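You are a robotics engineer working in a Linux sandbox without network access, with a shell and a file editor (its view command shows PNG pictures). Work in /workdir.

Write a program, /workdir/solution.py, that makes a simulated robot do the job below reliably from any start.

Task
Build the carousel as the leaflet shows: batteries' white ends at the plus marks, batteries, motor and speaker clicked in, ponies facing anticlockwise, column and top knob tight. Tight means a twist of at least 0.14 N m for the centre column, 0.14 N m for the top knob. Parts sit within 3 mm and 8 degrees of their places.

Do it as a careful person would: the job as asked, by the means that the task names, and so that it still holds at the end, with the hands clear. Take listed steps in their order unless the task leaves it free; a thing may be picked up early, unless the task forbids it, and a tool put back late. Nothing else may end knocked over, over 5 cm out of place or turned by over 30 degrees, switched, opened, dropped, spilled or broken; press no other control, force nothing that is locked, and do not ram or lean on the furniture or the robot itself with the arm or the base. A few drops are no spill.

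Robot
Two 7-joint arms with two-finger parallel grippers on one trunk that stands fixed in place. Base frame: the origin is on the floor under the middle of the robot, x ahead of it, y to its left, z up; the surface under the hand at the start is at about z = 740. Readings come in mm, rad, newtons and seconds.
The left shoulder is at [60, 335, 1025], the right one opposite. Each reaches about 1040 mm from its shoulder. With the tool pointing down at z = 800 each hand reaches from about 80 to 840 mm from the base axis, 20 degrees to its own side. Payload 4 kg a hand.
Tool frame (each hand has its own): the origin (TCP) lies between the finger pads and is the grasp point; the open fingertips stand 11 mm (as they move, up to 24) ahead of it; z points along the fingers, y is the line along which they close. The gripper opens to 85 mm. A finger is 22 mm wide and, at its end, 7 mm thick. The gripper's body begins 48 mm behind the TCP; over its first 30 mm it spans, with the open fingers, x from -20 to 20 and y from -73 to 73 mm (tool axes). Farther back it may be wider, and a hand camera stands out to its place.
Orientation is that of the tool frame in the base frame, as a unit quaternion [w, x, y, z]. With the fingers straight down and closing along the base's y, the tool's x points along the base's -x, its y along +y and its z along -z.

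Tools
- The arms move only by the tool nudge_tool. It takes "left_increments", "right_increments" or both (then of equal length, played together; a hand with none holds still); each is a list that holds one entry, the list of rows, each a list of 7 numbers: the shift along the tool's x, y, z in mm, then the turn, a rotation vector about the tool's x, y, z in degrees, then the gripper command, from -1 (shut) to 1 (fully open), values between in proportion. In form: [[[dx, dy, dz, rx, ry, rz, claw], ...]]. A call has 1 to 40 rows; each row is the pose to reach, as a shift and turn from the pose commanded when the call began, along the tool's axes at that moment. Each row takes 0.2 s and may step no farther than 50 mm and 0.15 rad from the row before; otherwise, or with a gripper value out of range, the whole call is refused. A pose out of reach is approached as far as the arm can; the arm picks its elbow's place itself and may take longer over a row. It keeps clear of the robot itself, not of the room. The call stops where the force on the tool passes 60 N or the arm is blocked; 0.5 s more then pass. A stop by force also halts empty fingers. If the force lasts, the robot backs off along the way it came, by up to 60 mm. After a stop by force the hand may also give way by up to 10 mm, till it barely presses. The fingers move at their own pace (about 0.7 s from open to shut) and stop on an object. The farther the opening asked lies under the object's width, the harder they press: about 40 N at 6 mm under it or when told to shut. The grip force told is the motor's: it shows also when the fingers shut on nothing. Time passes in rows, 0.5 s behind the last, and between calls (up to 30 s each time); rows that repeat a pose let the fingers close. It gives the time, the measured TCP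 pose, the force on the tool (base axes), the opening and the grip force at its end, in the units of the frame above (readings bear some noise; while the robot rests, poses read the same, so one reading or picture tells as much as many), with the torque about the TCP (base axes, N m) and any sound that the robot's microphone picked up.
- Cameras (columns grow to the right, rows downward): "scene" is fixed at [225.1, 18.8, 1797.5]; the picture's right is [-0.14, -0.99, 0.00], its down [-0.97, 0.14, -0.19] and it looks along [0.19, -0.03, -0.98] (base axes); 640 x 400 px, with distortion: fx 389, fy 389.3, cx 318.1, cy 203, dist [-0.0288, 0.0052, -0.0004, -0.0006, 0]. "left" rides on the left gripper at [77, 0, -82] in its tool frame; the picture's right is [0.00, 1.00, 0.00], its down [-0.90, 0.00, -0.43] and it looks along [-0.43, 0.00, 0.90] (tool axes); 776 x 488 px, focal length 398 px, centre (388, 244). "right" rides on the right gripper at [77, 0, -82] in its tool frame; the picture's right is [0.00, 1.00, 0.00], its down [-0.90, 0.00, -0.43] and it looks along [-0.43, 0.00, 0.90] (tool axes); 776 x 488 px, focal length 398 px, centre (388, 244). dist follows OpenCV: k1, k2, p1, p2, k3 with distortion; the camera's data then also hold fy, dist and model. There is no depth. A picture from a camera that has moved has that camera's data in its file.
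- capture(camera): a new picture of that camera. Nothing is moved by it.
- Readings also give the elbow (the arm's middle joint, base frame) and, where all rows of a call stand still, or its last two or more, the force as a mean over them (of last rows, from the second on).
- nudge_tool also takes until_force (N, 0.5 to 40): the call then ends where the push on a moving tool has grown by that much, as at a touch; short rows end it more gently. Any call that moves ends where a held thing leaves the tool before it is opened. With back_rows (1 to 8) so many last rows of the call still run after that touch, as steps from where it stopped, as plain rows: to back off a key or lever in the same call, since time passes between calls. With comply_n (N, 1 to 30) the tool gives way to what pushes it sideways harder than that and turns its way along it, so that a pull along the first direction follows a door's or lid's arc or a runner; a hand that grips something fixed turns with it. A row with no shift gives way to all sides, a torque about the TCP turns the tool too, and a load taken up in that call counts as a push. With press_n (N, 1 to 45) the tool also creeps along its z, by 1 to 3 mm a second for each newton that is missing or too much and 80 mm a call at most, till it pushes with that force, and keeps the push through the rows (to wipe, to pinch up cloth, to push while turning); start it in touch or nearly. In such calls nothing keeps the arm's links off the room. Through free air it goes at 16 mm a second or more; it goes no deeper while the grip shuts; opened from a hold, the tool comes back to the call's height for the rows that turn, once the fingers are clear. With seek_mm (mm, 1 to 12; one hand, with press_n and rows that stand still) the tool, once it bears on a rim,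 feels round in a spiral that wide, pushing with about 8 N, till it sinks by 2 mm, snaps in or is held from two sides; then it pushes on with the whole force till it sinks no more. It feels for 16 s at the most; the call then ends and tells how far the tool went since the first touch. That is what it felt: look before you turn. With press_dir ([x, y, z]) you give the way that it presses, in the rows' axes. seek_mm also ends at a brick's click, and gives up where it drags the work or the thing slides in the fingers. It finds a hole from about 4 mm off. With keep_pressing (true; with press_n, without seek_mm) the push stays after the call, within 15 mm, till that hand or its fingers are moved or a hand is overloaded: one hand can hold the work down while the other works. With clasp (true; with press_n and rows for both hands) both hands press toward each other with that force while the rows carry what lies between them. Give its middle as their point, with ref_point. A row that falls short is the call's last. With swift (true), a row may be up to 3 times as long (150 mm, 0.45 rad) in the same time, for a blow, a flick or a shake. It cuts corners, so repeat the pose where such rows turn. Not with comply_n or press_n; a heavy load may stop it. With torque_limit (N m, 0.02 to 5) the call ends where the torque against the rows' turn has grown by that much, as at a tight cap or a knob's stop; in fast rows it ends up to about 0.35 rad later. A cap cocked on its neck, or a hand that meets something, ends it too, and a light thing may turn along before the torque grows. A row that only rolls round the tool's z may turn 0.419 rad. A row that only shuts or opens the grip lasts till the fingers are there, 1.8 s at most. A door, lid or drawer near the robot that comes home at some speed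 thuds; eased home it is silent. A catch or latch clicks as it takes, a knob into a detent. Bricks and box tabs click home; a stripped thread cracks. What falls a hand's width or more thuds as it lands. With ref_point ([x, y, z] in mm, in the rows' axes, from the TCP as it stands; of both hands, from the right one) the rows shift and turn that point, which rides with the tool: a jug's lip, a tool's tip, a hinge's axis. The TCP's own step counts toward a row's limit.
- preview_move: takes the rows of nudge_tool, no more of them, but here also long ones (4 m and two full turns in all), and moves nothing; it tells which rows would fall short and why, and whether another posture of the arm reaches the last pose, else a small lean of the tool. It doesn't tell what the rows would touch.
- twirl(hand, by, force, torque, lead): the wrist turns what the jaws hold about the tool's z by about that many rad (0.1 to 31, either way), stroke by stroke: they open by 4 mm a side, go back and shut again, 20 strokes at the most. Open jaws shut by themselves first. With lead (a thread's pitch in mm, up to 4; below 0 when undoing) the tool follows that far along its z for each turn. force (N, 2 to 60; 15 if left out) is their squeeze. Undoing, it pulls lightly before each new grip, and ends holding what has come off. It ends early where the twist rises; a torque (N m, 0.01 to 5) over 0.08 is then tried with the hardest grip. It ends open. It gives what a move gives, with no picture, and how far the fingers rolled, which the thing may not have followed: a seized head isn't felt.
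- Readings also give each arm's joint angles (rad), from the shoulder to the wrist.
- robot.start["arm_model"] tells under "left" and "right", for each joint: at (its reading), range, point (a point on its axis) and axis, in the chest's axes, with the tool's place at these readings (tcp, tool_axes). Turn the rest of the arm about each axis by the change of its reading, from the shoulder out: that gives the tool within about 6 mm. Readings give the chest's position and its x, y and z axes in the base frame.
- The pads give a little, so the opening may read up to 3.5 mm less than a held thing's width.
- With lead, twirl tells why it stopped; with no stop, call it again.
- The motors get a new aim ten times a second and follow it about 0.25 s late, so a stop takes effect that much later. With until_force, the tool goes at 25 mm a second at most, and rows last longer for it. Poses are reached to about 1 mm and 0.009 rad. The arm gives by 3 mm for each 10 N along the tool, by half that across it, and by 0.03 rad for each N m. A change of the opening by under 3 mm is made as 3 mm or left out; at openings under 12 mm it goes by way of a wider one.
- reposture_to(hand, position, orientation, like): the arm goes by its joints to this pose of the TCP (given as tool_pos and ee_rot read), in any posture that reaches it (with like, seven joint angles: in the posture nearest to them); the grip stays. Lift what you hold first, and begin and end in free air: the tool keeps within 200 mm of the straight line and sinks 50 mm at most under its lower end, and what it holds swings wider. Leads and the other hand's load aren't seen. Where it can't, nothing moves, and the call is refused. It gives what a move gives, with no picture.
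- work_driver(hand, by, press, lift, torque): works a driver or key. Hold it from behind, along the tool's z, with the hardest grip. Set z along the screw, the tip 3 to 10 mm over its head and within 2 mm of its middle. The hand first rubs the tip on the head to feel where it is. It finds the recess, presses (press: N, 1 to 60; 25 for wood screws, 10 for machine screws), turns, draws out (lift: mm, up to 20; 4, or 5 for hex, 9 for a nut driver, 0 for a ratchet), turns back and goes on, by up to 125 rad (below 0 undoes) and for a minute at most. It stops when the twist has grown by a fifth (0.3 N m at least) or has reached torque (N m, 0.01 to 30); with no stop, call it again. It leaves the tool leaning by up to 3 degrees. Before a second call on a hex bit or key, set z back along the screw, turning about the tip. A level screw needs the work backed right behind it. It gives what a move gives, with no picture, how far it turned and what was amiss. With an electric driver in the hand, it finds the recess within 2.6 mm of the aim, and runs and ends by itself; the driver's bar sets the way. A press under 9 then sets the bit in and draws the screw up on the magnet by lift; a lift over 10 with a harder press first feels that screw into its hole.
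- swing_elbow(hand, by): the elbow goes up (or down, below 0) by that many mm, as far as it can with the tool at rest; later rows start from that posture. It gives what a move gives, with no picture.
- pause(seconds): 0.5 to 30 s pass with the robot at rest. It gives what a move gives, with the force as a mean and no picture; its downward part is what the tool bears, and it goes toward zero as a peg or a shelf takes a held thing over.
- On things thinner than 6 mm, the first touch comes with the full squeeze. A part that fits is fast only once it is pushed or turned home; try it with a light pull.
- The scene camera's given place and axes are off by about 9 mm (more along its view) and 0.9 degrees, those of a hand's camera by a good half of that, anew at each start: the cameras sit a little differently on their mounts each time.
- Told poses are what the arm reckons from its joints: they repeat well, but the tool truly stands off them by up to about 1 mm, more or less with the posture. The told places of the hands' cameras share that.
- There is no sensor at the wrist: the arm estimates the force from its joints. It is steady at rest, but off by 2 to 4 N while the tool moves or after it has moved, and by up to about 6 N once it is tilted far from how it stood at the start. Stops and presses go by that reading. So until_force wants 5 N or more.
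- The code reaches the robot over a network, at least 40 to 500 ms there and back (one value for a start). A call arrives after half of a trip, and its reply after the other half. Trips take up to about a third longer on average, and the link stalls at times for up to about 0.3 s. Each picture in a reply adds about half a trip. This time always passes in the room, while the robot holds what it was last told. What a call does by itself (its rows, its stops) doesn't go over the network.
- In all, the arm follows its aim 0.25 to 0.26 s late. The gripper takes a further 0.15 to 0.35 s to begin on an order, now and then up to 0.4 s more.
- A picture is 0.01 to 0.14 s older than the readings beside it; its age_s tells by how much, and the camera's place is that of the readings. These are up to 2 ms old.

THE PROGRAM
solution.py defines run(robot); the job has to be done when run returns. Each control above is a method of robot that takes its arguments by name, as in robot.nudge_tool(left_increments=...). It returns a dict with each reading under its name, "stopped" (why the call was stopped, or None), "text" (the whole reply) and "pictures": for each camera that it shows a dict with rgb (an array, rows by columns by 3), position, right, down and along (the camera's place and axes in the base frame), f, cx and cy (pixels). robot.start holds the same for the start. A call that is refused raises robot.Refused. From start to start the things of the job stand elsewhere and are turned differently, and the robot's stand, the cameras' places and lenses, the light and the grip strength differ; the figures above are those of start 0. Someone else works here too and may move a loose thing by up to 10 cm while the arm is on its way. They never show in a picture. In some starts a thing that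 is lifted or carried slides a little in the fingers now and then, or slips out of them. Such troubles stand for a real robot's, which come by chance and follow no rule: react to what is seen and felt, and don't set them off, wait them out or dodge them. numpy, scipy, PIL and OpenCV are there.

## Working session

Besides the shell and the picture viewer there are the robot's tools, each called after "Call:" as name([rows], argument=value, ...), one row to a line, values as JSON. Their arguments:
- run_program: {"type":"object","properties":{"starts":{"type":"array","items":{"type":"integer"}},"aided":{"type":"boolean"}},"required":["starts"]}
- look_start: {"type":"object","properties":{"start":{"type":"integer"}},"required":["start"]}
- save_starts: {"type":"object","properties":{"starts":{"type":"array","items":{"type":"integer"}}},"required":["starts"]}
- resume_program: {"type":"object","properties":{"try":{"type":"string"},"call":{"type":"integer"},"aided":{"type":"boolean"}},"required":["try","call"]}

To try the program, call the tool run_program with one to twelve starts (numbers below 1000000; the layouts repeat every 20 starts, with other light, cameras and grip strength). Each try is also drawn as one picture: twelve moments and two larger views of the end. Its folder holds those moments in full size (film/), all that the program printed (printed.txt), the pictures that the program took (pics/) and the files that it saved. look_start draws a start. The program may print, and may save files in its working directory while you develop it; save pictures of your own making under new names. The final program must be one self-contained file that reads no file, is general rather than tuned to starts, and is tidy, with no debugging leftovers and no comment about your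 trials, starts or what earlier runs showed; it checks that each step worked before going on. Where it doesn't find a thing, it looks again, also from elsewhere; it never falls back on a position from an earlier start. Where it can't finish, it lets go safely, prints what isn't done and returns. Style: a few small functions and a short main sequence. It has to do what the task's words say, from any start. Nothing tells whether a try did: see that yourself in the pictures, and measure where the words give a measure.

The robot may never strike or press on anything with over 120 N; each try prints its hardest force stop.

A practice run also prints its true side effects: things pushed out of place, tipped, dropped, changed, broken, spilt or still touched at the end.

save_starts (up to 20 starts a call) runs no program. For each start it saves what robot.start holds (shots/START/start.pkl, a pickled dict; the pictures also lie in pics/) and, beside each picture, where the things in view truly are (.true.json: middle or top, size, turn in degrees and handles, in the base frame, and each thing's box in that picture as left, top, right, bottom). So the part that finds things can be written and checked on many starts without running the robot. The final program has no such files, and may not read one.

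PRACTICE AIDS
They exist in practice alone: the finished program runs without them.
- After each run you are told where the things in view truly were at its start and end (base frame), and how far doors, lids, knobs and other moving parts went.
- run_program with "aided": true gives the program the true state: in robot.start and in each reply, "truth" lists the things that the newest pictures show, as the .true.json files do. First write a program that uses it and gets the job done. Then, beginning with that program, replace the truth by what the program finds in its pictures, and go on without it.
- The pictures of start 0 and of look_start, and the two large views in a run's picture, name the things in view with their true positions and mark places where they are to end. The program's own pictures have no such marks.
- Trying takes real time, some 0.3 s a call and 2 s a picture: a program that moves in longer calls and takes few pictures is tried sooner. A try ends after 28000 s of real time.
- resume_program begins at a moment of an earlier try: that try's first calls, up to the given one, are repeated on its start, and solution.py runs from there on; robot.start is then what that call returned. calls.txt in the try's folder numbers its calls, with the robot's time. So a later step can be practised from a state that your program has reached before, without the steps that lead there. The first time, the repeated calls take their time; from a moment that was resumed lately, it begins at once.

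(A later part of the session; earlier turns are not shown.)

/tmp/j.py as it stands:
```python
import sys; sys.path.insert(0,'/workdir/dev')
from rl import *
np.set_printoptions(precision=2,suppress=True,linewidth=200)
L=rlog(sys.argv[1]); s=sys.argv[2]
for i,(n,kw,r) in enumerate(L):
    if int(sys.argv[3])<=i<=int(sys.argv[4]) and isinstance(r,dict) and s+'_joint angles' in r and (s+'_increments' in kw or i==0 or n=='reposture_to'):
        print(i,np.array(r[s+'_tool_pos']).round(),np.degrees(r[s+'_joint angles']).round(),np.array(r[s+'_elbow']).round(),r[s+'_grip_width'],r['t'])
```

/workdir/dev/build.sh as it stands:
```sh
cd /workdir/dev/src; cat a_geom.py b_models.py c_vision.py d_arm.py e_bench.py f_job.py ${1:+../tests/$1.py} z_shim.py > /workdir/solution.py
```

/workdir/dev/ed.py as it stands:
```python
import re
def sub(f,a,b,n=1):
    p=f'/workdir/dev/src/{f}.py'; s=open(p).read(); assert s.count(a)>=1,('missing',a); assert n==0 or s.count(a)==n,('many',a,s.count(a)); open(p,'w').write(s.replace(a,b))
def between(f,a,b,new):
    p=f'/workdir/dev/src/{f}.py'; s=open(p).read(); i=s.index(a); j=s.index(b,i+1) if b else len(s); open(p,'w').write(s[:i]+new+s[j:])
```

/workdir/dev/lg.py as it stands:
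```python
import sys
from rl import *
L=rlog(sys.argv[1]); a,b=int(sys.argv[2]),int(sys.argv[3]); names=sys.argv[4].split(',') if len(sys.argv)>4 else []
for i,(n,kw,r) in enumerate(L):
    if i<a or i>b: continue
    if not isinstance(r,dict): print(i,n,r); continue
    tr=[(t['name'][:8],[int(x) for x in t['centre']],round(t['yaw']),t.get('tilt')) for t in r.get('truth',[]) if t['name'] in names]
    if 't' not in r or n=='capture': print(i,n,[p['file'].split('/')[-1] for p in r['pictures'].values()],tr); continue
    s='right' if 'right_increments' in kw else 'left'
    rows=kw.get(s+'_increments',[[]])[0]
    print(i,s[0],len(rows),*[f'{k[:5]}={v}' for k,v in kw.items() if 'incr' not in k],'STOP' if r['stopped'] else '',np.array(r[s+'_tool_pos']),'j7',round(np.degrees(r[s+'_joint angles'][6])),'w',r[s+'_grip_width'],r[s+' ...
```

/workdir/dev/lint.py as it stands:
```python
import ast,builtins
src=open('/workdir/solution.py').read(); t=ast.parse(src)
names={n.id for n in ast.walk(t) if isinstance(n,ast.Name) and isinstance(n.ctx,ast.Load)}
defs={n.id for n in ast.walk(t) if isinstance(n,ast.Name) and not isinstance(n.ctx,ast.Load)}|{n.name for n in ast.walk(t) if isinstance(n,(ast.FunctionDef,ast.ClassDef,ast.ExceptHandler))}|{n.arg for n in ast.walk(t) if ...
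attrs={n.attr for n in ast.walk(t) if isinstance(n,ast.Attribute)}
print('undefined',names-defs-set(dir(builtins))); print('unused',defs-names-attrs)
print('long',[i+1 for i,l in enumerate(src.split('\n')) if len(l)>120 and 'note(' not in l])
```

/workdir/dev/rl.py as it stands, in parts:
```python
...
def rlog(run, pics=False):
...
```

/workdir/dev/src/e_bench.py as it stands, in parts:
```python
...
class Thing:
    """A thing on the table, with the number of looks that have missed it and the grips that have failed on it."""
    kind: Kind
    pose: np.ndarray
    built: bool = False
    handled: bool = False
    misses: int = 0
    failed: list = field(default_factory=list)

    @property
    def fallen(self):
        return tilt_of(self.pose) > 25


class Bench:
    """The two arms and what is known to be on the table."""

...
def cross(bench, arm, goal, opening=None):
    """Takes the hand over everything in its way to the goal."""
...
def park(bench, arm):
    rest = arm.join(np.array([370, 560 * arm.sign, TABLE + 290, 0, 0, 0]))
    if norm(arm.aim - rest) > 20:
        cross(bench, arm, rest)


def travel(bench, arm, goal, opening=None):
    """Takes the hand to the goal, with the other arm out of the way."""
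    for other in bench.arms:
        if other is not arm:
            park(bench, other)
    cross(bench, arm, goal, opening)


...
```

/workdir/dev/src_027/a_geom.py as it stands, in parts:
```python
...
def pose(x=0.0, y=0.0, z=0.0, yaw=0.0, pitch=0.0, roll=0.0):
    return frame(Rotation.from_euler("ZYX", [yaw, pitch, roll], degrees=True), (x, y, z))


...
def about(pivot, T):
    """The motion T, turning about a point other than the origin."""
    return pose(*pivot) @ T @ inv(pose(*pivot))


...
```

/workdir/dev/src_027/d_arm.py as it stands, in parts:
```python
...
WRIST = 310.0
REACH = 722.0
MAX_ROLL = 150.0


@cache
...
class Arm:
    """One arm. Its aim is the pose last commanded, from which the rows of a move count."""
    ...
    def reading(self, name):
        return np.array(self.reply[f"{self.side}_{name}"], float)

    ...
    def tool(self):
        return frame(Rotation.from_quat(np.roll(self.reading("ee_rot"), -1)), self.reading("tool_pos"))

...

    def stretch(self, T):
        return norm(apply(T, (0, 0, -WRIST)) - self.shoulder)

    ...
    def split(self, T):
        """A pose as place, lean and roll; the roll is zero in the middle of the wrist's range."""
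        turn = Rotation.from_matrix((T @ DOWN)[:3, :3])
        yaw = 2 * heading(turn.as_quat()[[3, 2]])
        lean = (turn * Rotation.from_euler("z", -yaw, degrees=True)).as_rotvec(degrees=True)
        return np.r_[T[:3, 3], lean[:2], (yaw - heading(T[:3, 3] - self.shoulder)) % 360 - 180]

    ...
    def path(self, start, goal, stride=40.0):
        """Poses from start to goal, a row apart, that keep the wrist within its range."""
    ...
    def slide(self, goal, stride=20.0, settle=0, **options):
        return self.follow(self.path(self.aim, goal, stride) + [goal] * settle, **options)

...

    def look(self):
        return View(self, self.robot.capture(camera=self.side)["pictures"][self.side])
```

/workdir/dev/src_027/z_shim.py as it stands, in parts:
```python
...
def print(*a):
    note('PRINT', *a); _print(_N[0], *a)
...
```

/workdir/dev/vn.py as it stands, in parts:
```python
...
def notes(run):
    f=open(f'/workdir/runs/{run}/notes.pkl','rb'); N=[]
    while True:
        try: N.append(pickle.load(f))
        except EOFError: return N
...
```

```bash
cd /workdir/dev; python /tmp/j.py 027_start54 right 475 545; python - <<'E'
from rl import *
L=rlog('027_start54')
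for i in (471,476,477,478): print(i,L[i][0],len(list(L[i][1].values())[0][0]),[l for l in L[i][2]['text'].split('\n') if not l.startswith(('left','chest'))])
E
```

```text
475 [488.  50. 763.] [   1.   80.  -56.  128.  165.   69. -116.] [ 473. -332. 1106.] 26.7 996.3
476 [488.  50. 799.] [   0.   74.  -59.  129.  160.   67. -116.] [ 464. -338. 1143.] 26.7 997.5
477 [488.  49. 808.] [  -0.   73.  -60.  130.  158.   67. -116.] [ 461. -340. 1152.] 26.7 998.3
478 [ 375. -559. 1033.] [ -18.   13.   23.   96.  175.  -73. -174.] [ 148. -365. 1435.] 26.7 1003.7
471 nudge_tool 15 ['t: 991.8', 'right_tool_pos: [488.2, 47.9, 785.1]', 'right_ee_rot: [-0.174, 0.824, 0.328, 0.429]', 'right_contact_force: [0.6, 1.6, -2.9]', 'right_moment: [0.24, -0.1, -0.01]', 'right_grip_width: 21.9', 'right_grasp_force: 33.4', 'right_joint angles: [0.003, 1.326, -1.007, 2.251, 2.822, 1.173, -2.035]', 'right_elbow: [467.0, -337.0, 1132.0]', "right joints allow a turn about the tool's z of: [2.094, -5.76]"]
476 nudge_tool 3 ['t: 997.5', 'right_tool_pos: [487.5, 49.5, 798.6]', 'right_ee_rot: [-0.172, 0.822, 0.329, 0.431]', 'right_contact_force: [-0.6, 0.8, -1.5]', 'right_moment: [0.21, -0.1, -0.05]', 'right_grip_width: 26.7', 'right_grasp_force: 0.0', 'right_joint angles: [0.002, 1.3, -1.035, 2.258, 2.787, 1.173, -2.019]', 'right_elbow: [464.1, -338.1, 1143.0]', "right joints allow a turn about the tool's z of: [2.094, -5.76]"]
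477 nudge_tool 1 ['t: 998.3', 'right_tool_pos: [487.7, 49.3, 807.7]', 'right_ee_rot: [-0.172, 0.822, 0.329, 0.431]', 'right_contact_force: [-1.2, 3.2, -0.6]', 'right_moment: [-0.14, -0.08, -0.35]', 'right_grip_width: 26.7', 'right_grasp_force: 0.0', 'right_joint angles: [-0.003, 1.276, -1.051, 2.262, 2.763, 1.161, -2.016]', 'right_elbow: [461.1, -339.9, 1152.2]', "right joints allow a turn about the tool's z of: [2.094, -5.76]"]
478 nudge_tool 20 ['t: 1003.7', 'right_tool_pos: [374.6, -559.3, 1032.6]', 'right_ee_rot: [0.002, 0.952, -0.306, -0.003]', 'right_contact_force: [-1.9, 2.5, -0.4]', 'right_mean force: [-1.4, 1.77, -0.26]', 'right_moment: [-0.23, -0.24, 0.06]', 'right_grip_width: 26.7', 'right_grasp_force: 0.0', 'right_joint angles: [-0.312, 0.22, 0.393, 1.667, 3.061, -1.278, -3.042]', 'right_elbow: [147.8, -365.1, 1434.8]', "right joints allow a turn about the tool's z of: [0.0, -6.109]"]
```

```bash
cd /workdir/dev; cat > tests/repost.py <<'E'
EASY_POSTURE = np.radians([-22, 11, 17, 96, -3, 72, 4])
def run(robot):
    import pickle
    if 'arm_model' not in robot.start: print('no arm model')
    for side in ('right', 'left'):
        arm = Arm(robot, side)
        print(side, np.degrees(arm.reading('joint angles')).round(), arm.tool[:3, 3])
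        if abs(abs(arm.tool[1, 3]) - 560) > 20: continue
        for lean in (0, 25, 25, 20):
            if lean: arm.slide(arm.aim @ about((0, 0, -WRIST), pose(pitch=-lean)))
            try:
                t = arm.reply['t']
                arm.reply = robot.reposture_to(hand=side, position=arm.reading('tool_pos').tolist(), orientation=arm.reading('ee_rot').tolist(), like=EASY_POSTURE.tolist())
                arm.aim = arm.tool
                print(lean, 'ok', np.degrees(arm.reading('joint angles')).round(), arm.tool[:3, 3], arm.reply['t'] - t, arm.reply['stopped'], arm.reply['text'][:300])
                if arm.reading('joint angles')[5] > 0: break
            except robot.Refused as e:
                print(lean, 'refused', e, np.degrees(arm.reading('joint angles')).round())
E
sh build.sh repost
```

```text
(no output)
```

Call:
resume_program(try="027_start54", call=478, aided=true)

```text
start 54: the program ran to its end; ended at 1017 s after 2 calls; force stops 0; side effects: none; picture: runs/028_start54/film.png
truly, at the start (base frame, mm): carousel base middle [694.0, 55.0, 768.0], turned -92.0 degrees; crown gear middle [606.0, -397.0, 748.0], turned 132.0 degrees; turntable middle [709.0, 266.0, 748.0], turned -106.0 degrees; pony middle [445.0, 309.0, 787.0], turned -73.0 degrees; pony middle [465.0, 245.0, 787.0], turned -73.0 degrees; pony middle [484.0, 182.0, 787.0], turned -73.0 degrees; pony middle [493.0, 323.0, 787.0], turned -73.0 degrees; pony middle [513.0, 260.0, 787.0], turned -73.0 degrees; pony middle [532.0, 197.0, 787.0], turned -73.0 degrees; striped canopy middle [656.0, -193.0, 760.0], turned 176.0 degrees; collar middle [786.0, -328.0, 744.0], turned 64.0 degrees; battery middle [454.0, -170.0, 747.0], turned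 -82.0 degrees; battery middle [465.0, -231.0, 747.0], turned 90.0 degrees; carousel motor middle [430.0, -42.0, 747.0], turned 163.0 degrees; speaker middle [524.0, 55.0, 746.0], turned 167.0 degrees; centre column middle [704.0, -337.0, 801.0], turned -114.0 degrees
truly, at the end (base frame, mm): carousel base middle [661.0, 72.0, 768.0], turned -90.0 degrees; turntable middle [661.0, 72.0, 778.0], turned -90.0 degrees; pony middle [661.0, 126.0, 816.0], turned -179.0 degrees; pony middle [614.0, 45.0, 816.0], turned -59.0 degrees; pony middle [707.0, 45.0, 816.0], turned 59.0 degrees; pony middle [707.0, 100.0, 816.0], turned 120.0 degrees; pony middle [614.0, 99.0, 816.0], turned -120.0 degrees; pony middle [661.0, 18.0, 816.0], turned 0.0 degrees; striped canopy middle [661.0, 72.0, 872.0], turned -149.0 degrees; collar middle [661.0, 72.0, 896.0], turned 93.0 degrees; carousel motor middle [698.0, 72.0, 752.0], turned -90.0 degrees; speaker middle [611.0, 73.0, 750.0], turned -164.0 degrees; top knob middle [499.0, 61.0, 755.0], turned -6.0 degrees; green plug middle [627.0, 630.0, 747.0], turned -90.0 degrees; winch case middle [697.0, -590.0, 763.0], turned -88.0 degrees; pony stand middle [488.0, 252.0, 747.0], turned -72.0 degrees
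0 right [ -18.   13.   23.   96.  175.  -73. -174.] [ 374.5 -559.1 1032.7]
1 0 ok [-23.  12.  17.  95.  -3.  73.   4.] [ 374.3 -558.9 1033.1] 12.899999999999977 None t: 1016.6
left_tool_pos: [369.0, 560.0, 1028.3]
left_ee_rot: [0.0, 0.951, 0.309, -0.001]
left_contact_force: [1.3, 0.2, -1.8]
left_moment: [-0.03, 0.09, -0.06]
left_grip_width: 80.4
left_grasp_force: 0.1
left_joint angles: [-0.417, 0.208, 0.281, 1.688, -0.061, 1.255, 0.08]
left_elbow: [139.0, 371.1,
1 left [-24.  12.  16.  97.  -3.  72.   5.] [ 369.1  560.  1028.3]
2 0 ok [-24.  12.  16.  97.  -3.  72.   5.] [ 369.   560.  1028.3] 13.699999999999932 None t: 1017.4
left_tool_pos: [369.0, 560.0, 1028.3]
left_ee_rot: [0.0, 0.951, 0.309, -0.001]
left_contact_force: [1.3, 0.2, -1.7]
left_moment: [-0.04, 0.1, -0.05]
left_grip_width: 80.4
left_grasp_force: 0.0
left_joint angles: [-0.417, 0.208, 0.281, 1.688, -0.061, 1.255, 0.08]
left_elbow: [139.0, 371.1,
```

Call:
resume_program(try="027_start49", call=71, aided=true)

```text
start 49: the program ran to its end; ended at 188 s after 2 calls; force stops 0; side effects: none; picture: runs/029_start49/film.png
truly, at the start (base frame, mm): carousel base middle [645.0, 156.0, 768.0], turned -84.0 degrees; crown gear middle [411.0, -83.0, 748.0], turned -130.0 degrees; turntable middle [680.0, 361.0, 748.0], turned 12.0 degrees; pony middle [411.0, 415.0, 787.0], turned -96.0 degrees; pony middle [405.0, 350.0, 787.0], turned -96.0 degrees; pony middle [398.0, 284.0, 787.0], turned -96.0 degrees; pony middle [461.0, 410.0, 787.0], turned -96.0 degrees; pony middle [454.0, 345.0, 787.0], turned -96.0 degrees; pony middle [448.0, 279.0, 787.0], turned -96.0 degrees; striped canopy middle [656.0, -67.0, 760.0], turned 79.0 degrees; collar middle [525.0, 86.0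, 744.0], turned -58.0 degrees; battery middle [506.0, 146.0, 747.0], turned 149.0 degrees; battery middle [490.0, -199.0, 747.0], turned -25.0 degrees; carousel motor middle [399.0, 81.0, 747.0], turned 23.0 degrees; speaker middle [425.0, 193.0, 746.0], turned 82.0 degrees; centre column middle [590.0, -223.0, 801.0], turned -62.0 degrees
truly, at the end (base frame, mm): carousel base middle [646.0, 155.0, 768.0], turned -84.0 degrees; crown gear middle [411.0, -83.0, 748.0], turned -130.0 degrees; turntable middle [680.0, 361.0, 748.0], turned 12.0 degrees; pony middle [411.0, 415.0, 787.0], turned -96.0 degrees; pony middle [405.0, 350.0, 787.0], turned -96.0 degrees; pony middle [398.0, 284.0, 787.0], turned -96.0 degrees; pony middle [461.0, 410.0, 787.0], turned -96.0 degrees; pony middle [454.0, 345.0, 787.0], turned -96.0 degrees; pony middle [448.0, 279.0, 787.0], turned -96.0 degrees; striped canopy middle [656.0, -67.0, 760.0], turned 79.0 degrees; collar middle [525.0, 86.0, 744.0], turned -58.0 degrees; battery middle [641.0, 197.0, 755.0], turned -84.0 degrees; battery middle [490.0, -199.0, 747.0], turned -25.0 degrees; carousel motor middle [399.0, 81.0, 747.0], turned 23.0 degrees; speaker middle [425.0, 193.0, 746.0], turned 82.0 degrees; centre column middle [590.0, -223.0, 801.0], turned -62.0 degrees
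0 right [-23.  12.  17.  96.  -4.  72.   5.] [ 370.7 -560.8 1030.2]
1 0 ok [-23.  12.  17.  96.  -4.  72.   5.] [ 370.7 -560.8 1030.2] 1.0999999999999943 None t: 181.6
left_tool_pos: [370.1, 559.6, 1031.1]
left_ee_rot: [0.0, 0.947, 0.321, 0.001]
left_contact_force: [0.7, -0.4, -0.2]
left_moment: [0.1, -0.18, 0.06]
left_grip_width: 80.3
left_grasp_force: 0.0
left_joint angles: [1.604, -0.942, 1.236, 1.702, 0.894, 1.759, -0.993]
left_elbow: [81.1, 666.0, 12
1 left [ 92. -54.  71.  98.  51. 101. -57.] [ 370.   559.7 1031.2]
2 0 ok [-22.  12.  18.  97.  -4.  72.   3.] [ 370.1  559.5 1030.9] 7.199999999999989 None t: 187.7
left_tool_pos: [370.1, 559.5, 1030.9]
left_ee_rot: [-0.001, 0.948, 0.319, 0.001]
left_contact_force: [0.1, 0.1, 1.4]
left_moment: [0.07, -0.33, 0.12]
left_grip_width: 80.3
left_grasp_force: 0.1
left_joint angles: [-0.384, 0.204, 0.314, 1.686, -0.063, 1.258, 0.061]
left_elbow: [139.0, 368.0,
```

```bash
cd /workdir/dev; cat > /tmp/e.py <<'E'
from ed import *
sub('d_arm','MAX_ROLL = 150.0\n','MAX_ROLL = 150.0\nEASY_POSTURE = np.radians([-22, 11, 17, 96, -3, 72, 4])\n')
sub('d_arm','''    def stretch(self, T):
''','''    @property
    def winding(self):
        """How far the shoulder, upper arm or forearm is turned from the easy posture."""
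        return np.degrees(abs(self.reading("joint angles") - EASY_POSTURE)[:5:2].max())

    def stretch(self, T):
''')
sub('d_arm','''    def look(self):
''','''    def unwind(self):
        """Takes the easiest posture that leaves the tool as it stands."""
        with suppress(self.robot.Refused):
            self.reply = self.robot.reposture_to(hand=self.side, position=self.reading("tool_pos").tolist(),
                                                 orientation=self.reading("ee_rot").tolist(),
                                                 like=EASY_POSTURE.tolist())
            self.aim = self.tool

    def look(self):
''')
sub('e_bench','''        cross(bench, arm, rest)
''','''        cross(bench, arm, rest)
    if arm.winding > 30:
        arm.unwind()
''')
sub('e_bench','''    """Takes the hand to the goal, with the other arm out of the way."""
    for other in bench.arms:
        if other is not arm:
''','''    """Takes the hand to the goal, with the other arm out of the way. A wound-up arm is unwound first."""
    for other in bench.arms:
        if other is not arm or arm.winding > 110:
''')
E
PYTHONPATH=. python /tmp/e.py; sh build.sh; python lint.py; rm -rf src_030; cp -r src src_030
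```

```text
undefined set()
unused {'_tb', 'debug_hold', '__getattr__', '_'}
long [312, 332, 343, 598, 628, 1176, 1216, 1415, 1466, 1508, 1524]
```

Call:
run_program(starts=[49,57,59,40,105,48], aided=true)

```text
start 49: the program ran to its end; ended at 1182 s after 474 calls; force stops 0; side effects: none; picture: runs/030_start49/film.png
truly, at the start (base frame, mm): carousel base middle [645.0, 156.0, 768.0], turned -84.0 degrees; crown gear middle [411.0, -83.0, 748.0], turned -130.0 degrees; turntable middle [680.0, 361.0, 748.0], turned 12.0 degrees; pony middle [411.0, 415.0, 787.0], turned -96.0 degrees; pony middle [405.0, 350.0, 787.0], turned -96.0 degrees; pony middle [398.0, 284.0, 787.0], turned -96.0 degrees; pony middle [461.0, 410.0, 787.0], turned -96.0 degrees; pony middle [454.0, 345.0, 787.0], turned -96.0 degrees; pony middle [448.0, 279.0, 787.0], turned -96.0 degrees; striped canopy middle [656.0, -67.0, 760.0], turned 79.0 degrees; collar middle [525.0, 86.0, 744.0], turned -58.0 degrees; battery middle [506.0, 146.0, 747.0], turned 149.0 degrees; battery middle [490.0, -199.0, 747.0], turned -25.0 degrees; carousel motor middle [399.0, 81.0, 747.0], turned 23.0 degrees; speaker middle [425.0, 193.0, 746.0], turned 82.0 degrees; centre column middle [590.0, -223.0, 801.0], turned -62.0 degrees
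truly, at the end (base frame, mm): carousel base middle [646.0, 154.0, 768.0], turned -85.0 degrees; turntable middle [646.0, 154.0, 778.0], turned -25.0 degrees; striped canopy middle [645.0, 154.0, 872.0], turned 94.0 degrees; collar middle [645.0, 154.0, 896.0], turned 22.0 degrees; top knob middle [646.0, 154.0, 915.0], turned 36.0 degrees; bridge plate middle [547.0, -495.0, 746.0], turned -93.0 degrees; pony stand middle [429.0, 347.0, 747.0], turned -96.0 degrees; green plug middle [577.0, 730.0, 747.0], turned -90.0 degrees; winch case middle [647.0, -490.0, 763.0], turned -88.0 degrees
335 Trouble: the pony slipped out of the fingers.
473 The carousel is built.

start 57: the program ran to its end; ended at 956 s after 419 calls; force stops 0; side effects: none; picture: runs/030_start57/film.png
truly, at the start (base frame, mm): carousel base middle [555.0, 71.0, 768.0], turned -180.0 degrees; crown gear middle [477.0, -344.0, 748.0], turned 164.0 degrees; turntable middle [570.0, 329.0, 748.0], turned -127.0 degrees; pony middle [357.0, 323.0, 787.0], turned -80.0 degrees; pony middle [369.0, 258.0, 787.0], turned -80.0 degrees; pony middle [380.0, 193.0, 787.0], turned -80.0 degrees; pony middle [407.0, 332.0, 787.0], turned -80.0 degrees; pony middle [418.0, 267.0, 787.0], turned -80.0 degrees; pony middle [429.0, 202.0, 787.0], turned -80.0 degrees; striped canopy middle [540.0, -154.0, 760.0], turned -95.0 degrees; collar middle [291.0, -309.0, 744.0], turned 25.0 degrees; battery middle [349.0, 51.0, 747.0], turned 84.0 degrees; battery middle [277.0, -144.0, 747.0], turned -55.0 degrees; carousel motor middle [424.0, -21.0, 747.0], turned 178.0 degrees; speaker middle [412.0, 56.0, 746.0], turned 123.0 degrees; centre column middle [630.0, -300.0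, 801.0], turned -80.0 degrees
truly, at the end (base frame, mm): carousel base middle [554.0, 72.0, 768.0], turned -180.0 degrees; turntable middle [554.0, 72.0, 778.0], turned 180.0 degrees; pony middle [527.0, 119.0, 816.0], turned -151.0 degrees; pony middle [500.0, 71.0, 816.0], turned -91.0 degrees; striped canopy middle [554.0, 71.0, 872.0], turned -60.0 degrees; collar middle [554.0, 72.0, 896.0], turned 70.0 degrees; top knob middle [554.0, 72.0, 915.0], turned -98.0 degrees; bridge plate middle [447.0, -595.0, 746.0], turned -93.0 degrees; green plug middle [477.0, 630.0, 747.0], turned -90.0 degrees; winch case middle [547.0, -590.0, 763.0], turned -88.0 degrees; pony stand middle [393.0, 263.0, 747.0], turned -80.0 degrees
418 The carousel is built.

start 59: the program ran to its end; ended at 1075 s after 487 calls; force stops 0; side effects: none; picture: runs/030_start59/film.png
truly, at the start (base frame, mm): carousel base middle [620.0, -33.0, 768.0], turned 0.0 degrees; crown gear middle [660.0, -448.0, 748.0], turned 5.0 degrees; turntable middle [601.0, 165.0, 748.0], turned -94.0 degrees; pony middle [391.0, 238.0, 787.0], turned -107.0 degrees; pony middle [372.0, 175.0, 787.0], turned -107.0 degrees; pony middle [353.0, 112.0, 787.0], turned -107.0 degrees; pony middle [439.0, 224.0, 787.0], turned -107.0 degrees; pony middle [420.0, 160.0, 787.0], turned -107.0 degrees; pony middle [401.0, 97.0, 787.0], turned -107.0 degrees; striped canopy middle [618.0, -260.0, 760.0], turned 91.0 degrees; collar middle [334.0, -165.0, 744.0], turned 87.0 degrees; battery middle [484.0, -532.0, 747.0], turned 146.0 degrees; battery middle [407.0, -362.0, 747.0], turned 92.0 degrees; carousel motor middle [492.0, -191.0, 747.0], turned -59.0 degrees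; speaker middle [484.0, -107.0, 746.0], turned 19.0 degrees; centre column middle [472.0, -354.0, 801.0], turned -81.0 degrees
truly, at the end (base frame, mm): carousel base middle [622.0, -32.0, 768.0], turned 0.0 degrees; turntable middle [622.0, -32.0, 778.0], turned -120.0 degrees; pony middle [649.0, 15.0, 816.0], turned 150.0 degrees; pony middle [649.0, -79.0, 816.0], turned 31.0 degrees; pony middle [595.0, -79.0, 816.0], turned -31.0 degrees; pony middle [595.0, 15.0, 816.0], turned -149.0 degrees; pony middle [568.0, -32.0, 816.0], turned -91.0 degrees; striped canopy middle [621.0, -32.0, 872.0], turned 116.0 degrees; collar middle [621.0, -32.0, 896.0], turned 22.0 degrees; centre column middle [622.0, -32.0, 847.0], turned -66.0 degrees; top knob middle [622.0, -32.0, 915.0], turned -83.0 degrees; green plug middle [527.0, 530.0, 747.0], turned -90.0 degrees; bridge plate middle [497.0, -695.0, 746.0], turned -93.0 degrees; winch case middle [597.0, -690.0, 763.0], turned -88.0 degrees
174 Trouble: the turntable slipped out of the fingers.
486 The carousel is built.

start 40: the program ran to its end; ended at 1298 s after 580 calls; force stops 0; side effects: none; picture: runs/030_start40/film.png
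truly, at the start (base frame, mm): carousel base middle [552.0, -60.0, 768.0], turned -90.0 degrees; crown gear middle [448.0, -318.0, 748.0], turned -99.0 degrees; turntable middle [569.0, 299.0, 748.0], turned 47.0 degrees; pony middle [342.0, 152.0, 787.0], turned -90.0 degrees; pony middle [342.0, 86.0, 787.0], turned -90.0 degrees; pony middle [341.0, 20.0, 787.0], turned -90.0 degrees; pony middle [392.0, 152.0, 787.0], turned -90.0 degrees; pony middle [392.0, 86.0, 787.0], turned -90.0 degrees; pony middle [391.0, 20.0, 787.0], turned -90.0 degrees; striped canopy middle [635.0, -257.0, 760.0], turned 4.0 degrees; collar middle [522.0, -263.0, 744.0], turned -144.0 degrees; battery middle [472.0, -379.0, 747.0], turned 91.0 degrees; battery middle [478.0, -187.0, 747.0], turned 169.0 degrees; carousel motor middle [396.0, -77.0, 747.0], turned -140.0 degrees; speaker middle [608.0, 78.0, 746.0], turned 71.0 degrees; centre column middle [655.0, -382.0, 801.0], turned -74.0 degrees
truly, at the end (base frame, mm): carousel base middle [498.0, 5.0, 768.0], turned -87.0 degrees; turntable middle [497.0, 5.0, 778.0], turned -27.0 degrees; pony middle [452.0, -24.0, 816.0], turned -57.0 degrees; striped canopy middle [497.0, 5.0, 872.0], turned 33.0 degrees; centre column middle [498.0, 5.0, 847.0], turned -62.0 degrees; top knob middle [463.0, -429.0, 755.0], turned -176.0 degrees; green plug middle [527.0, 530.0, 747.0], turned -90.0 degrees; bridge plate middle [497.0, -695.0, 746.0], turned -93.0 degrees; winch case middle [597.0, -690.0, 763.0], turned -88.0 degrees
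56 Trouble: the base is not where it was.
384 Trouble: the collar slipped out of the fingers.
399 Trouble: the collar is not where it was.
412 Trouble: the collar is not where it was.
477 Trouble: the fingers missed the collar.
505 Trouble: the fingers missed the collar.
532 Trouble: the fingers missed the collar.
560 Trouble: the fingers missed the collar.
561 Trouble: the arm fell short of its goal.
577 Trouble: the fingers met something beside the collar.
577 Giving up, as 9 tries did not work. Not done: collar, top knob.

start 105: the program ran to its end; ended at 1243 s after 482 calls; force stops 0; side effects: none; picture: runs/030_start105/film.png
truly, at the start (base frame, mm): carousel base middle [595.0, 105.0, 768.0], turned 92.0 degrees; crown gear middle [305.0, 264.0, 748.0], turned -75.0 degrees; turntable middle [593.0, 405.0, 748.0], turned 60.0 degrees; pony middle [362.0, 472.0, 787.0], turned -79.0 degrees; pony middle [374.0, 408.0, 787.0], turned -79.0 degrees; pony middle [387.0, 343.0, 787.0], turned -79.0 degrees; pony middle [411.0, 482.0, 787.0], turned -79.0 degrees; pony middle [423.0, 417.0, 787.0], turned -79.0 degrees; pony middle [436.0, 352.0, 787.0], turned -79.0 degrees; striped canopy middle [613.0, -88.0, 760.0], turned -5.0 degrees; collar middle [457.0, 31.0, 744.0], turned -109.0 degrees; battery middle [457.0, -127.0, 747.0], turned -93.0 degrees; battery middle [328.0, -250.0, 747.0], turned -31.0 degrees; carousel motor middle [277.0, 138.0, 747.0], turned 9.0 degrees; speaker middle [451.0, 182.0, 746.0], turned 137.0 degrees; centre column middle [502.0, -210.0, 801.0], turned -109.0 degrees
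truly, at the end (base frame, mm): carousel base middle [600.0, 104.0, 768.0], turned 84.0 degrees; turntable middle [600.0, 104.0, 778.0], turned -36.0 degrees; pony middle [552.0, 79.0, 816.0], turned -66.0 degrees; pony middle [555.0, 133.0, 816.0], turned -126.0 degrees; striped canopy middle [600.0, 105.0, 872.0], turned 26.0 degrees; collar middle [601.0, 104.0, 896.0], turned -98.0 degrees; top knob middle [600.0, 104.0, 915.0], turned 88.0 degrees; bridge plate middle [447.0, -495.0, 746.0], turned -93.0 degrees; pony stand middle [398.0, 413.0, 747.0], turned -79.0 degrees; winch case middle [547.0, -490.0, 763.0], turned -88.0 degrees; green plug middle [477.0, 730.0, 747.0], turned -90.0 degrees
52 Trouble: the battery slipped out of the fingers.
102 Trouble: the battery slipped out of the fingers.
324 Trouble: the pony slipped out of the fingers.
481 The carousel is built.

start 48: the program ran to its end; ended at 1100 s after 445 calls; force stops 0; side effects: none; picture: runs/030_start48/film.png
truly, at the start (base frame, mm): carousel base middle [640.0, 12.0, 768.0], turned 8.0 degrees; crown gear middle [492.0, -449.0, 748.0], turned -144.0 degrees; turntable middle [592.0, 210.0, 748.0], turned 86.0 degrees; pony middle [401.0, 262.0, 787.0], turned -91.0 degrees; pony middle [400.0, 196.0, 787.0], turned -91.0 degrees; pony middle [398.0, 130.0, 787.0], turned -91.0 degrees; pony middle [451.0, 260.0, 787.0], turned -91.0 degrees; pony middle [450.0, 194.0, 787.0], turned -91.0 degrees; pony middle [448.0, 128.0, 787.0], turned -91.0 degrees; striped canopy middle [616.0, -225.0, 760.0], turned -81.0 degrees; collar middle [498.0, -282.0, 744.0], turned 75.0 degrees; battery middle [391.0, -362.0, 747.0], turned -156.0 degrees; battery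 middle [366.0, -273.0, 747.0], turned 134.0 degrees; carousel motor middle [410.0, -95.0, 747.0], turned 51.0 degrees; speaker middle [407.0, -18.0, 746.0], turned 51.0 degrees; centre column middle [608.0, -407.0, 801.0], turned -94.0 degrees
truly, at the end (base frame, mm): carousel base middle [639.0, 14.0, 768.0], turned 8.0 degrees; turntable middle [639.0, 14.0, 778.0], turned 128.0 degrees; pony middle [606.0, 56.0, 816.0], turned -141.0 degrees; pony middle [692.0, 21.0, 816.0], turned 99.0 degrees; pony middle [659.0, 64.0, 816.0], turned 159.0 degrees; pony middle [672.0, -29.0, 816.0], turned 39.0 degrees; pony middle [619.0, -36.0, 816.0], turned -21.0 degrees; striped canopy middle [639.0, 14.0, 872.0], turned -53.0 degrees; centre column middle [639.0, 14.0, 847.0], turned -76.0 degrees; top knob middle [639.0, 14.0, 915.0], turned 67.0 degrees
444 The carousel is built.
```

```bash
cd /workdir/dev; awk '$1>=372' ../runs/030_start40/notes.txt | cut -c1-200 | uniq; python lg.py 030_start40 380 400 collar; python - <<'E'
from rl import *
L=rlog('030_start40')
for i,(n,kw,r) in enumerate(L):
    if i>380 and isinstance(r,dict):
        for t in r.get('truth',[]):
            if t['name']=='collar' and n=='capture': print(i,t['centre'],t.get('tilt'))
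E
```

```text
 375 confirm [-0.35  0.34  0.    0.    0.    0.42] 0.92
 375 plan collar right 0.40 True [ 520. -262.  766.   -0.    0.    6.] [497.   5. 918.  -0.   0.  -5.]
 377 sight collar 0.98 0.94 [ 1.19 -0.69  0.    0.    0.    0.  ]
 381 gripped collar 20.10 32.8
 384    > heard: thud
 384    > stopped in row 14 (right hand): the held thing left the tool; the commanded pose is now the measured one
 384 PRINT Trouble: the collar slipped out of the fingers.
 385 plan collar left 336.23 True [500. -18. 768.  19.   5. -36.] [499.  -3. 920.  19.   6. -35.]
 386    > heard: thud
 388 sight canopy 0.88 0.87 [-1.18  0.64  0.    0.    0.    0.78]
 399 round collar 0.30 0.45 [537.39 -46.6  741.81] 54.32
 399 PRINT Trouble: the collar is not where it was.
 399 plan collar left 416.43 True [500. -18. 768.  19.   5. -36.] [498.  -4. 920.  19.   6. -34.]
 402 sight canopy 0.88 0.90 [-0.04  0.13  0.    0.    0.    0.  ]
 412 round collar 0.12 0.37 [549.03  65.94 818.56] 4.23
 412 PRINT Trouble: the collar is not where it was.
 434 missing ['collar']
 460 found collar 0.55 [752.82  26.5 ]
 460 missing []
 460 plan collar left 121.11 True [ 745.   24.  768.    5.  -19. -141.] [498.  -4. 920.  19.   6. -34.]
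 463 sight collar 0.37 0.33 [1.42 2.85 0.   0.   0.   0.  ]
 463 sight collar 0.24 0.32 [-6.93  4.72  0.    0.    0.    0.  ]
 463 sight collar 0.50 0.34 [ -4.64 -11.9    0.     0.     0.     0.  ]
 463 sight collar 0.55 0.46 [ 17.93 -61.03   0.     0.     0.     0.  ]
 463 plan collar right 224.00 True [762. -35. 768.  -0. -20. -23.] [489.  -0. 920.  11. -17.  -4.]
 466 sight collar 0.39 0.41 [13.92 -5.58  0.    0.    0.    0.  ]
 466 sight collar 0.48 0.60 [14.75  3.28  0.    0.    0.    0.  ]
 466 plan collar right 304.53 True [778. -29. 768.  -5. -19. 142.] [497.  12. 920. -20.   4.  40.]
 469 sight collar 0.62 0.42 [   8.22 -109.21    0.      0.      0.      0.  ]
 469 sight collar 0.75 0.69 [-20.27 -96.72   0.     0.     0.     0.  ]
 469 plan collar right 214.01 True [ 757. -126.  768.   -5.  -19.  -32.] [489.  -0. 920.  11. -17.  -4.]
 472 sight collar 0.57 0.65 [ -4.17 -11.76   0.     0.     0.     0.  ]
 477 PRINT Trouble: the fingers missed the collar.
 478 plan collar right 148.40 True [ 753. -140.  768.   -0.  -20.  -16.] [489.  -0. 920.  11. -17.  -4.]
 481 sight canopy 0.96 0.93 [ 0.82 -0.67  0.    0.    0.   -0.33]
 489 round collar 0.63 0.95 [ 791.5  -116.22  769.63] 8.40
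 489 plan collar right 231.41 True [ 786. -114.  798.   -6.  -12.  118.] [498.  13. 920. -20.   4.  40.]
 492 sight canopy 0.86 0.90 [ 0.02 -0.23  0.    0.    0.   -0.03]
 500 round collar 0.69 1.00 [ 791.55 -115.78  770.87] 6.98
 505 PRINT Trouble: the fingers missed the collar.
 506 plan collar right 236.55 True [ 785. -115.  799.   -3.  -16.  132.] [498.  13. 920. -20.   4.  40.]
 509 sight canopy 0.87 0.90 [ 0.08 -0.05  0.    0.    0.   -0.03]
 517 round collar 0.67 0.97 [ 809.19 -117.24  772.63] 8.51
 517 plan collar right 325.62 True [ 804. -117.  801.   -2.  -14.  133.] [499.  13. 920. -20.   4.  40.]
 519 sight canopy 0.88 0.91 [-0.12  0.27  0.    0.    0.    0.02]
 527 round collar 0.70 0.99 [ 807.74 -115.9   774.54] 16.96
 532 PRINT Trouble: the fingers missed the collar.
 533 plan collar right 345.67 True [ 805. -127.  801.   24.   -8.   12.] [490.   0. 920.  11. -17.  -5.]
 536 sight canopy 0.97 0.92 [0.17 0.22 0.   0.   0.   0.06]
 544 round collar 0.70 0.98 [ 824.21 -112.48  773.81] 9.56
 544 plan collar right 356.25 True [ 818. -121.  801.   19.  -16.   13.] [489.   0. 920.  11. -17.  -5.]
 546 sight canopy 0.98 0.92 [ 0.01 -0.    0.    0.    0.    0.01]
 555 round collar 0.69 0.99 [ 823.89 -112.69  772.22] 8.82
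 560 PRINT Trouble: the fingers missed the collar.
 561 PRINT Trouble: the arm fell short of its goal.
 561 plan collar right 368.33 True [ 819. -121.  800.   18.  -13.   14.] [489.   0. 920.  11. -17.  -5.]
 564 sight canopy 0.97 0.93 [-0.04  0.04  0.    0.    0.    0.02]
 573 round collar 0.70 1.00 [ 823.41 -111.07  772.93] 17.63
 577 PRINT Trouble: the fingers met something beside the collar.
 577 PRINT Giving up, as 9 tries did not work. Not done: collar, top knob.
380 r 4 until=10  [ 521.8 -262.7  766.3] j7 1 w 33.4 0.1 F [0.2, -0.8, 0.6] M -0.11 ('collar', [522, -263, 744], -144, 0)
381 r 1  [ 521.8 -262.7  766.4] j7 1 w 20.1 32.8 F [0.2, -0.9, 0.9] M -0.11 ('collar', [521, -263, 744], -144, 0)
382 r 3  [ 521.5 -262.3  788.6] j7 1 w 20.1 32.3 F [-0.6, 0.3, -0.6] M -0.31 ('collar', [521, -263, 766], -144, 0)
383 r 11  [ 522.2 -262.4  949.8] j7 3 w 20.1 33.0 F [0.5, 1.1, 0.0] M -0.16 ('collar', [522, -262, 928], -144, 0)
384 r 17 STOP [497.8  -9.8 952.5] j7 -10 w 0.0 26.7 F [-1.2, 0.9, -0.8] M -0.15 ('collar', [472, -127, 761], 92, 62)
385 r 1  [497.9  -9.9 952. ] j7 -10 w 12.9 0.0 F [-1.0, 0.9, -0.8] M -0.18 ('collar', [326, -29, 750], 148, 90)
386 r 18  [ 370.4 -560.3 1029.2] j7 5 w 12.9 0.0 F [0.2, 0.1, -0.5] M -0.14 ('collar', [128, -115, 50], -62, 0)
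387 l 20  [496.1   5.5 987. ] j7 34 w 80.6 0.0 F [-1.4, -1.3, 0.6] M -0.2 ('collar', [128, -115, 50], -62, 0)
388 capture ['430_left.png'] [('collar', [128, -115, 50], -62, 0)]
389 l 16  [489.  -11.5 913.4] j7 125 w 80.6 0.0 F [-0.7, -1.6, 1.6] M -0.05 ('collar', [128, -115, 50], -62, 0)
390 capture ['432_left.png'] [('collar', [128, -115, 50], -62, 0)]
391 l 1  [488.6 -11.3 920.2] j7 125 w 80.6 0.1 F [-0.1, -1.3, -0.1] M -0.08 ('collar', [128, -115, 50], -62, 0)
392 l 15  [498.3 -19.5 913.1] j7 46 w 80.6 0.0 F [-0.7, 0.2, -0.2] M -0.17 ('collar', [128, -115, 50], -62, 0)
393 capture ['436_left.png'] [('collar', [128, -115, 50], -62, 0)]
394 l 1  [499.1 -20.2 920.9] j7 46 w 80.6 0.0 F [-0.5, -1.5, -1.7] M -0.22 ('collar', [128, -115, 50], -62, 0)
395 l 15  [507.5  -8.5 912.8] j7 -32 w 80.6 0.0 F [-0.7, -1.2, 0.5] M 0.16 ('collar', [128, -115, 50], -62, 0)
396 capture ['439_left.png'] [('collar', [128, -115, 50], -62, 0)]
397 l 1  [507.   -8.  921.2] j7 -32 w 80.6 0.2 F [-0.6, -0.6, -1.8] M -0.06 ('collar', [128, -115, 50], -62, 0)
398 l 15  [496.9  -0.3 912.9] j7 -110 w 80.6 0.2 F [0.9, -1.8, 1.8] M 0.05 ('collar', [128, -115, 50], -62, 0)
399 capture ['442_left.png'] [('collar', [128, -115, 50], -62, 0)]
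400 l 1  [496.7  -0.2 918.5] j7 -110 w 80.6 0.0 F [-0.1, -1.0, 0.0] M -0.05 ('collar', [128, -115, 50], -62, 0)
388 [128.0, -115.0, 50.0] 0
390 [128.0, -115.0, 50.0] 0
393 [128.0, -115.0, 50.0] 0
396 [128.0, -115.0, 50.0] 0
399 [128.0, -115.0, 50.0] 0
402 [128.0, -115.0, 50.0] 0
404 [128.0, -115.0, 50.0] 0
407 [128.0, -115.0, 50.0] 0
409 [128.0, -115.0, 50.0] 0
412 [128.0, -115.0, 50.0] 0
414 [128.0, -115.0, 50.0] 0
416 [128.0, -115.0, 50.0] 0
418 [128.0, -115.0, 50.0] 0
420 [128.0, -115.0, 50.0] 0
422 [128.0, -115.0, 50.0] 0
426 [128.0, -115.0, 50.0] 0
428 [128.0, -115.0, 50.0] 0
430 [128.0, -115.0, 50.0] 0
432 [128.0, -115.0, 50.0] 0
434 [128.0, -115.0, 50.0] 0
437 [128.0, -115.0, 50.0] 0
439 [128.0, -115.0, 50.0] 0
441 [128.0, -115.0, 50.0] 0
443 [128.0, -115.0, 50.0] 0
445 [128.0, -115.0, 50.0] 0
447 [128.0, -115.0, 50.0] 0
450 [128.0, -115.0, 50.0] 0
452 [128.0, -115.0, 50.0] 0
454 [128.0, -115.0, 50.0] 0
456 [128.0, -115.0, 50.0] 0
458 [128.0, -115.0, 50.0] 0
460 [128.0, -115.0, 50.0] 0
463 [128.0, -115.0, 50.0] 0
466 [128.0, -115.0, 50.0] 0
469 [128.0, -115.0, 50.0] 0
472 [128.0, -115.0, 50.0] 0
481 [128.0, -115.0, 50.0] 0
483 [128.0, -115.0, 50.0] 0
485 [128.0, -115.0, 50.0] 0
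487 [128.0, -115.0, 50.0] 0
489 [128.0, -115.0, 50.0] 0
492 [128.0, -115.0, 50.0] 0
494 [128.0, -115.0, 50.0] 0
496 [128.0, -115.0, 50.0] 0
498 [128.0, -115.0, 50.0] 0
500 [128.0, -115.0, 50.0] 0
509 [128.0, -115.0, 50.0] 0
511 [128.0, -115.0, 50.0] 0
513 [128.0, -115.0, 50.0] 0
515 [128.0, -115.0, 50.0] 0
517 [128.0, -115.0, 50.0] 0
519 [128.0, -115.0, 50.0] 0
521 [128.0, -115.0, 50.0] 0
523 [128.0, -115.0, 50.0] 0
525 [128.0, -115.0, 50.0] 0
527 [128.0, -115.0, 50.0] 0
536 [128.0, -115.0, 50.0] 0
538 [128.0, -115.0, 50.0] 0
540 [128.0, -115.0, 50.0] 0
542 [128.0, -115.0, 50.0] 0
544 [128.0, -115.0, 50.0] 0
546 [128.0, -115.0, 50.0] 0
549 [128.0, -115.0, 50.0] 0
551 [128.0, -115.0, 50.0] 0
553 [128.0, -115.0, 50.0] 0
555 [128.0, -115.0, 50.0] 0
564 [128.0, -115.0, 50.0] 0
567 [128.0, -115.0, 50.0] 0
569 [128.0, -115.0, 50.0] 0
571 [128.0, -115.0, 50.0] 0
573 [128.0, -115.0, 50.0] 0
```

View /workdir/runs/030_start40/film.png

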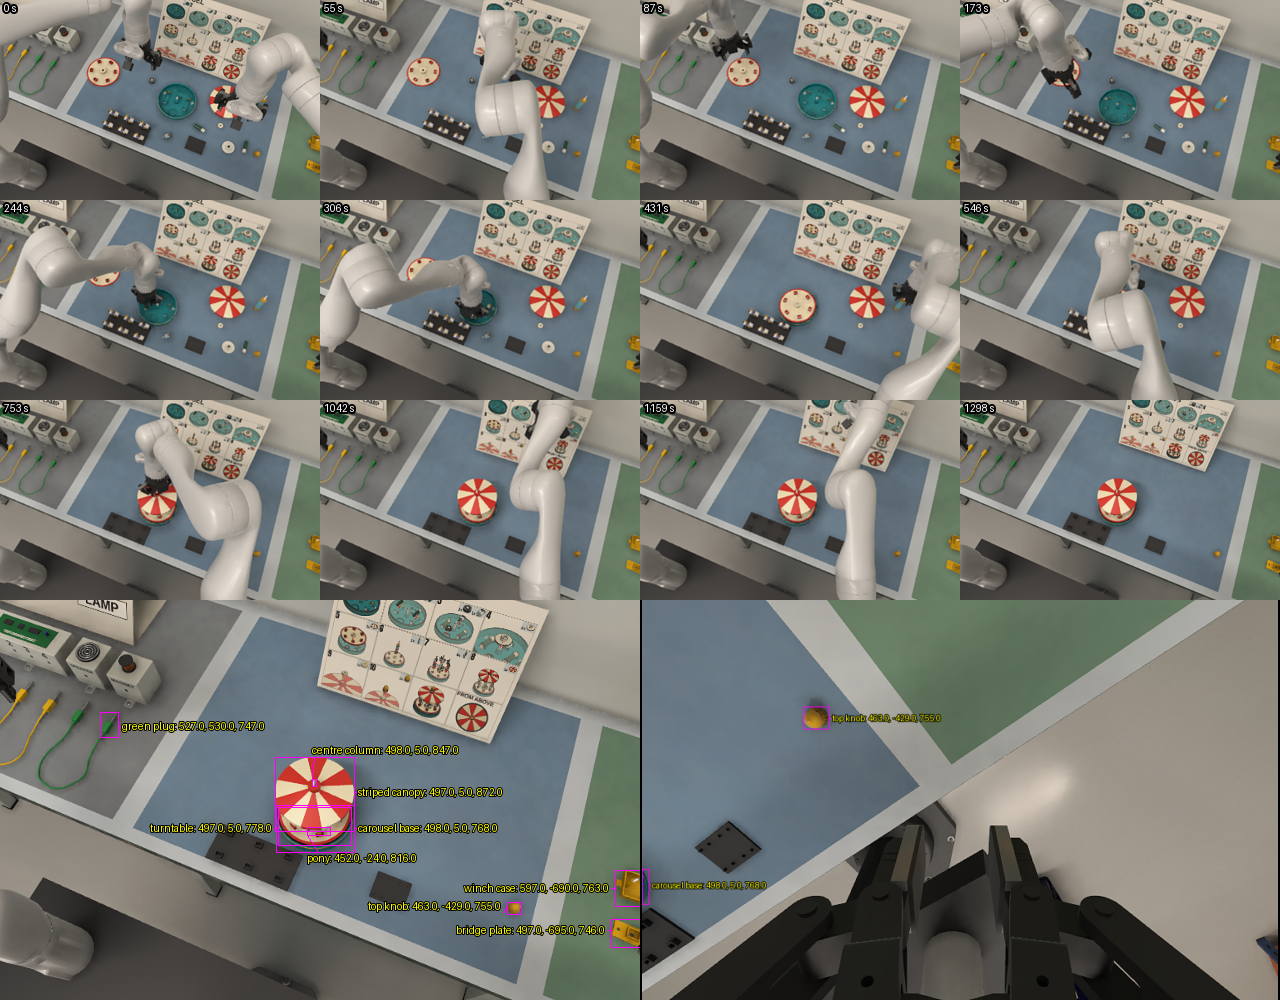

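```bash
cd /workdir/dev; cat > slips.py <<'E'
from rl import *
import glob,os,re,sys
for d in sorted(glob.glob('/workdir/runs/'+sys.argv[1]+'_*')):
    run=os.path.basename(d)
    try: txt=open(d+'/notes.txt').read()
    except: continue
    M=re.findall(r'(\d+) PRINT Trouble: the (.*) slipped',txt)
    if not M: continue
    L=rlog(run)
    for c,name in M:
        c=int(c); r=L[c][2]; s='left' if 'left_increments' in L[c][1] else 'right'
        if 'truth' not in r: print(run,c,name,'no truth'); continue
        p0=np.array(L[c-1][2].get(s+'_tool_pos',r[s+'_tool_pos'])); ts=[t for t in L[c-1][2]['truth'] if name in t['name'] and 'stand' not in t['name']]
        k=np.argmin([np.linalg.norm(np.array(t['centre'])-p0) for t in ts]); old=[t['centre'] for t in ts]
        new=[(t['centre'],t.get('tilt')) for t in L[c+8][2]['truth'] if name in t['name'] and 'stand' not in t['name'] and min(np.linalg.norm(np.array(old)-t['centre'],axis=1))>3]
        print(run,c,name,'from',ts[k]['centre'],'tool',p0,'->',r[s+'_tool_pos'],'ends',new)
E
python slips.py '0[23]*'
```

```text
020_start0 337 pony from [341.0, 20.0, 787.0] tool [341.   20.1 837.4] -> [341.3, 19.8, 859.9] ends [([341.0, 15.0, 787.0], 8)]
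020_start2 50 battery from [531.0, -288.0, 769.0] tool [ 531.7 -288.4  789.4] -> [532.3, -287.5, 837.7] ends [([526.0, -280.0, 747.0], 101)]
026_start15 101 battery from [360.0, 67.0, 818.0] tool [359.7  67.5 838.1] -> [474.4, 22.6, 838.0] ends [([465.0, 17.0, 747.0], 68)]
027_start46 334 pony from [501.0, 386.0, 787.0] tool [501.5 385.3 837.4] -> [500.9, 385.0, 859.2] ends []
027_start54 422 top knob from [541.0, -264.0, 780.0] tool [ 541.1 -265.   792.2] -> [512.5, -179.1, 791.9] ends [([572.0, -238.0, 750.0], 104)]
030_start105 52 battery from [328.0, -249.0, 793.0] tool [ 327.9 -250.   812.6] -> [521.4, -27.5, 811.8] ends [([521.0, -33.0, 747.0], 156)]
030_start105 102 battery from [593.0, 147.0, 780.0] tool [594.4 147.2 790.6] -> [594.4, 147.2, 790.6] ends [([594.0, 147.0, 760.0], 17)]
030_start105 324 pony from [423.0, 417.0, 809.0] tool [424.2 417.9 859.8] -> [424.8, 418.3, 906.6] ends [([423.0, 417.0, 787.0], 0)]
030_start40 384 collar from [522.0, -262.0, 928.0] tool [ 522.2 -262.4  949.8] -> [497.8, -9.8, 952.5] ends [([128.0, -115.0, 50.0], 0)]
030_start49 335 pony from [454.0, 343.0, 787.0] tool [454.4 342.8 837.4] -> [454.5, 342.8, 860.0] ends []
030_start59 174 turntable from [601.0, 165.0, 819.0] tool [600.9 165.  842.1] -> [612.8, 46.4, 842.3] ends [([610.0, 81.0, 766.0], 14)]
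```

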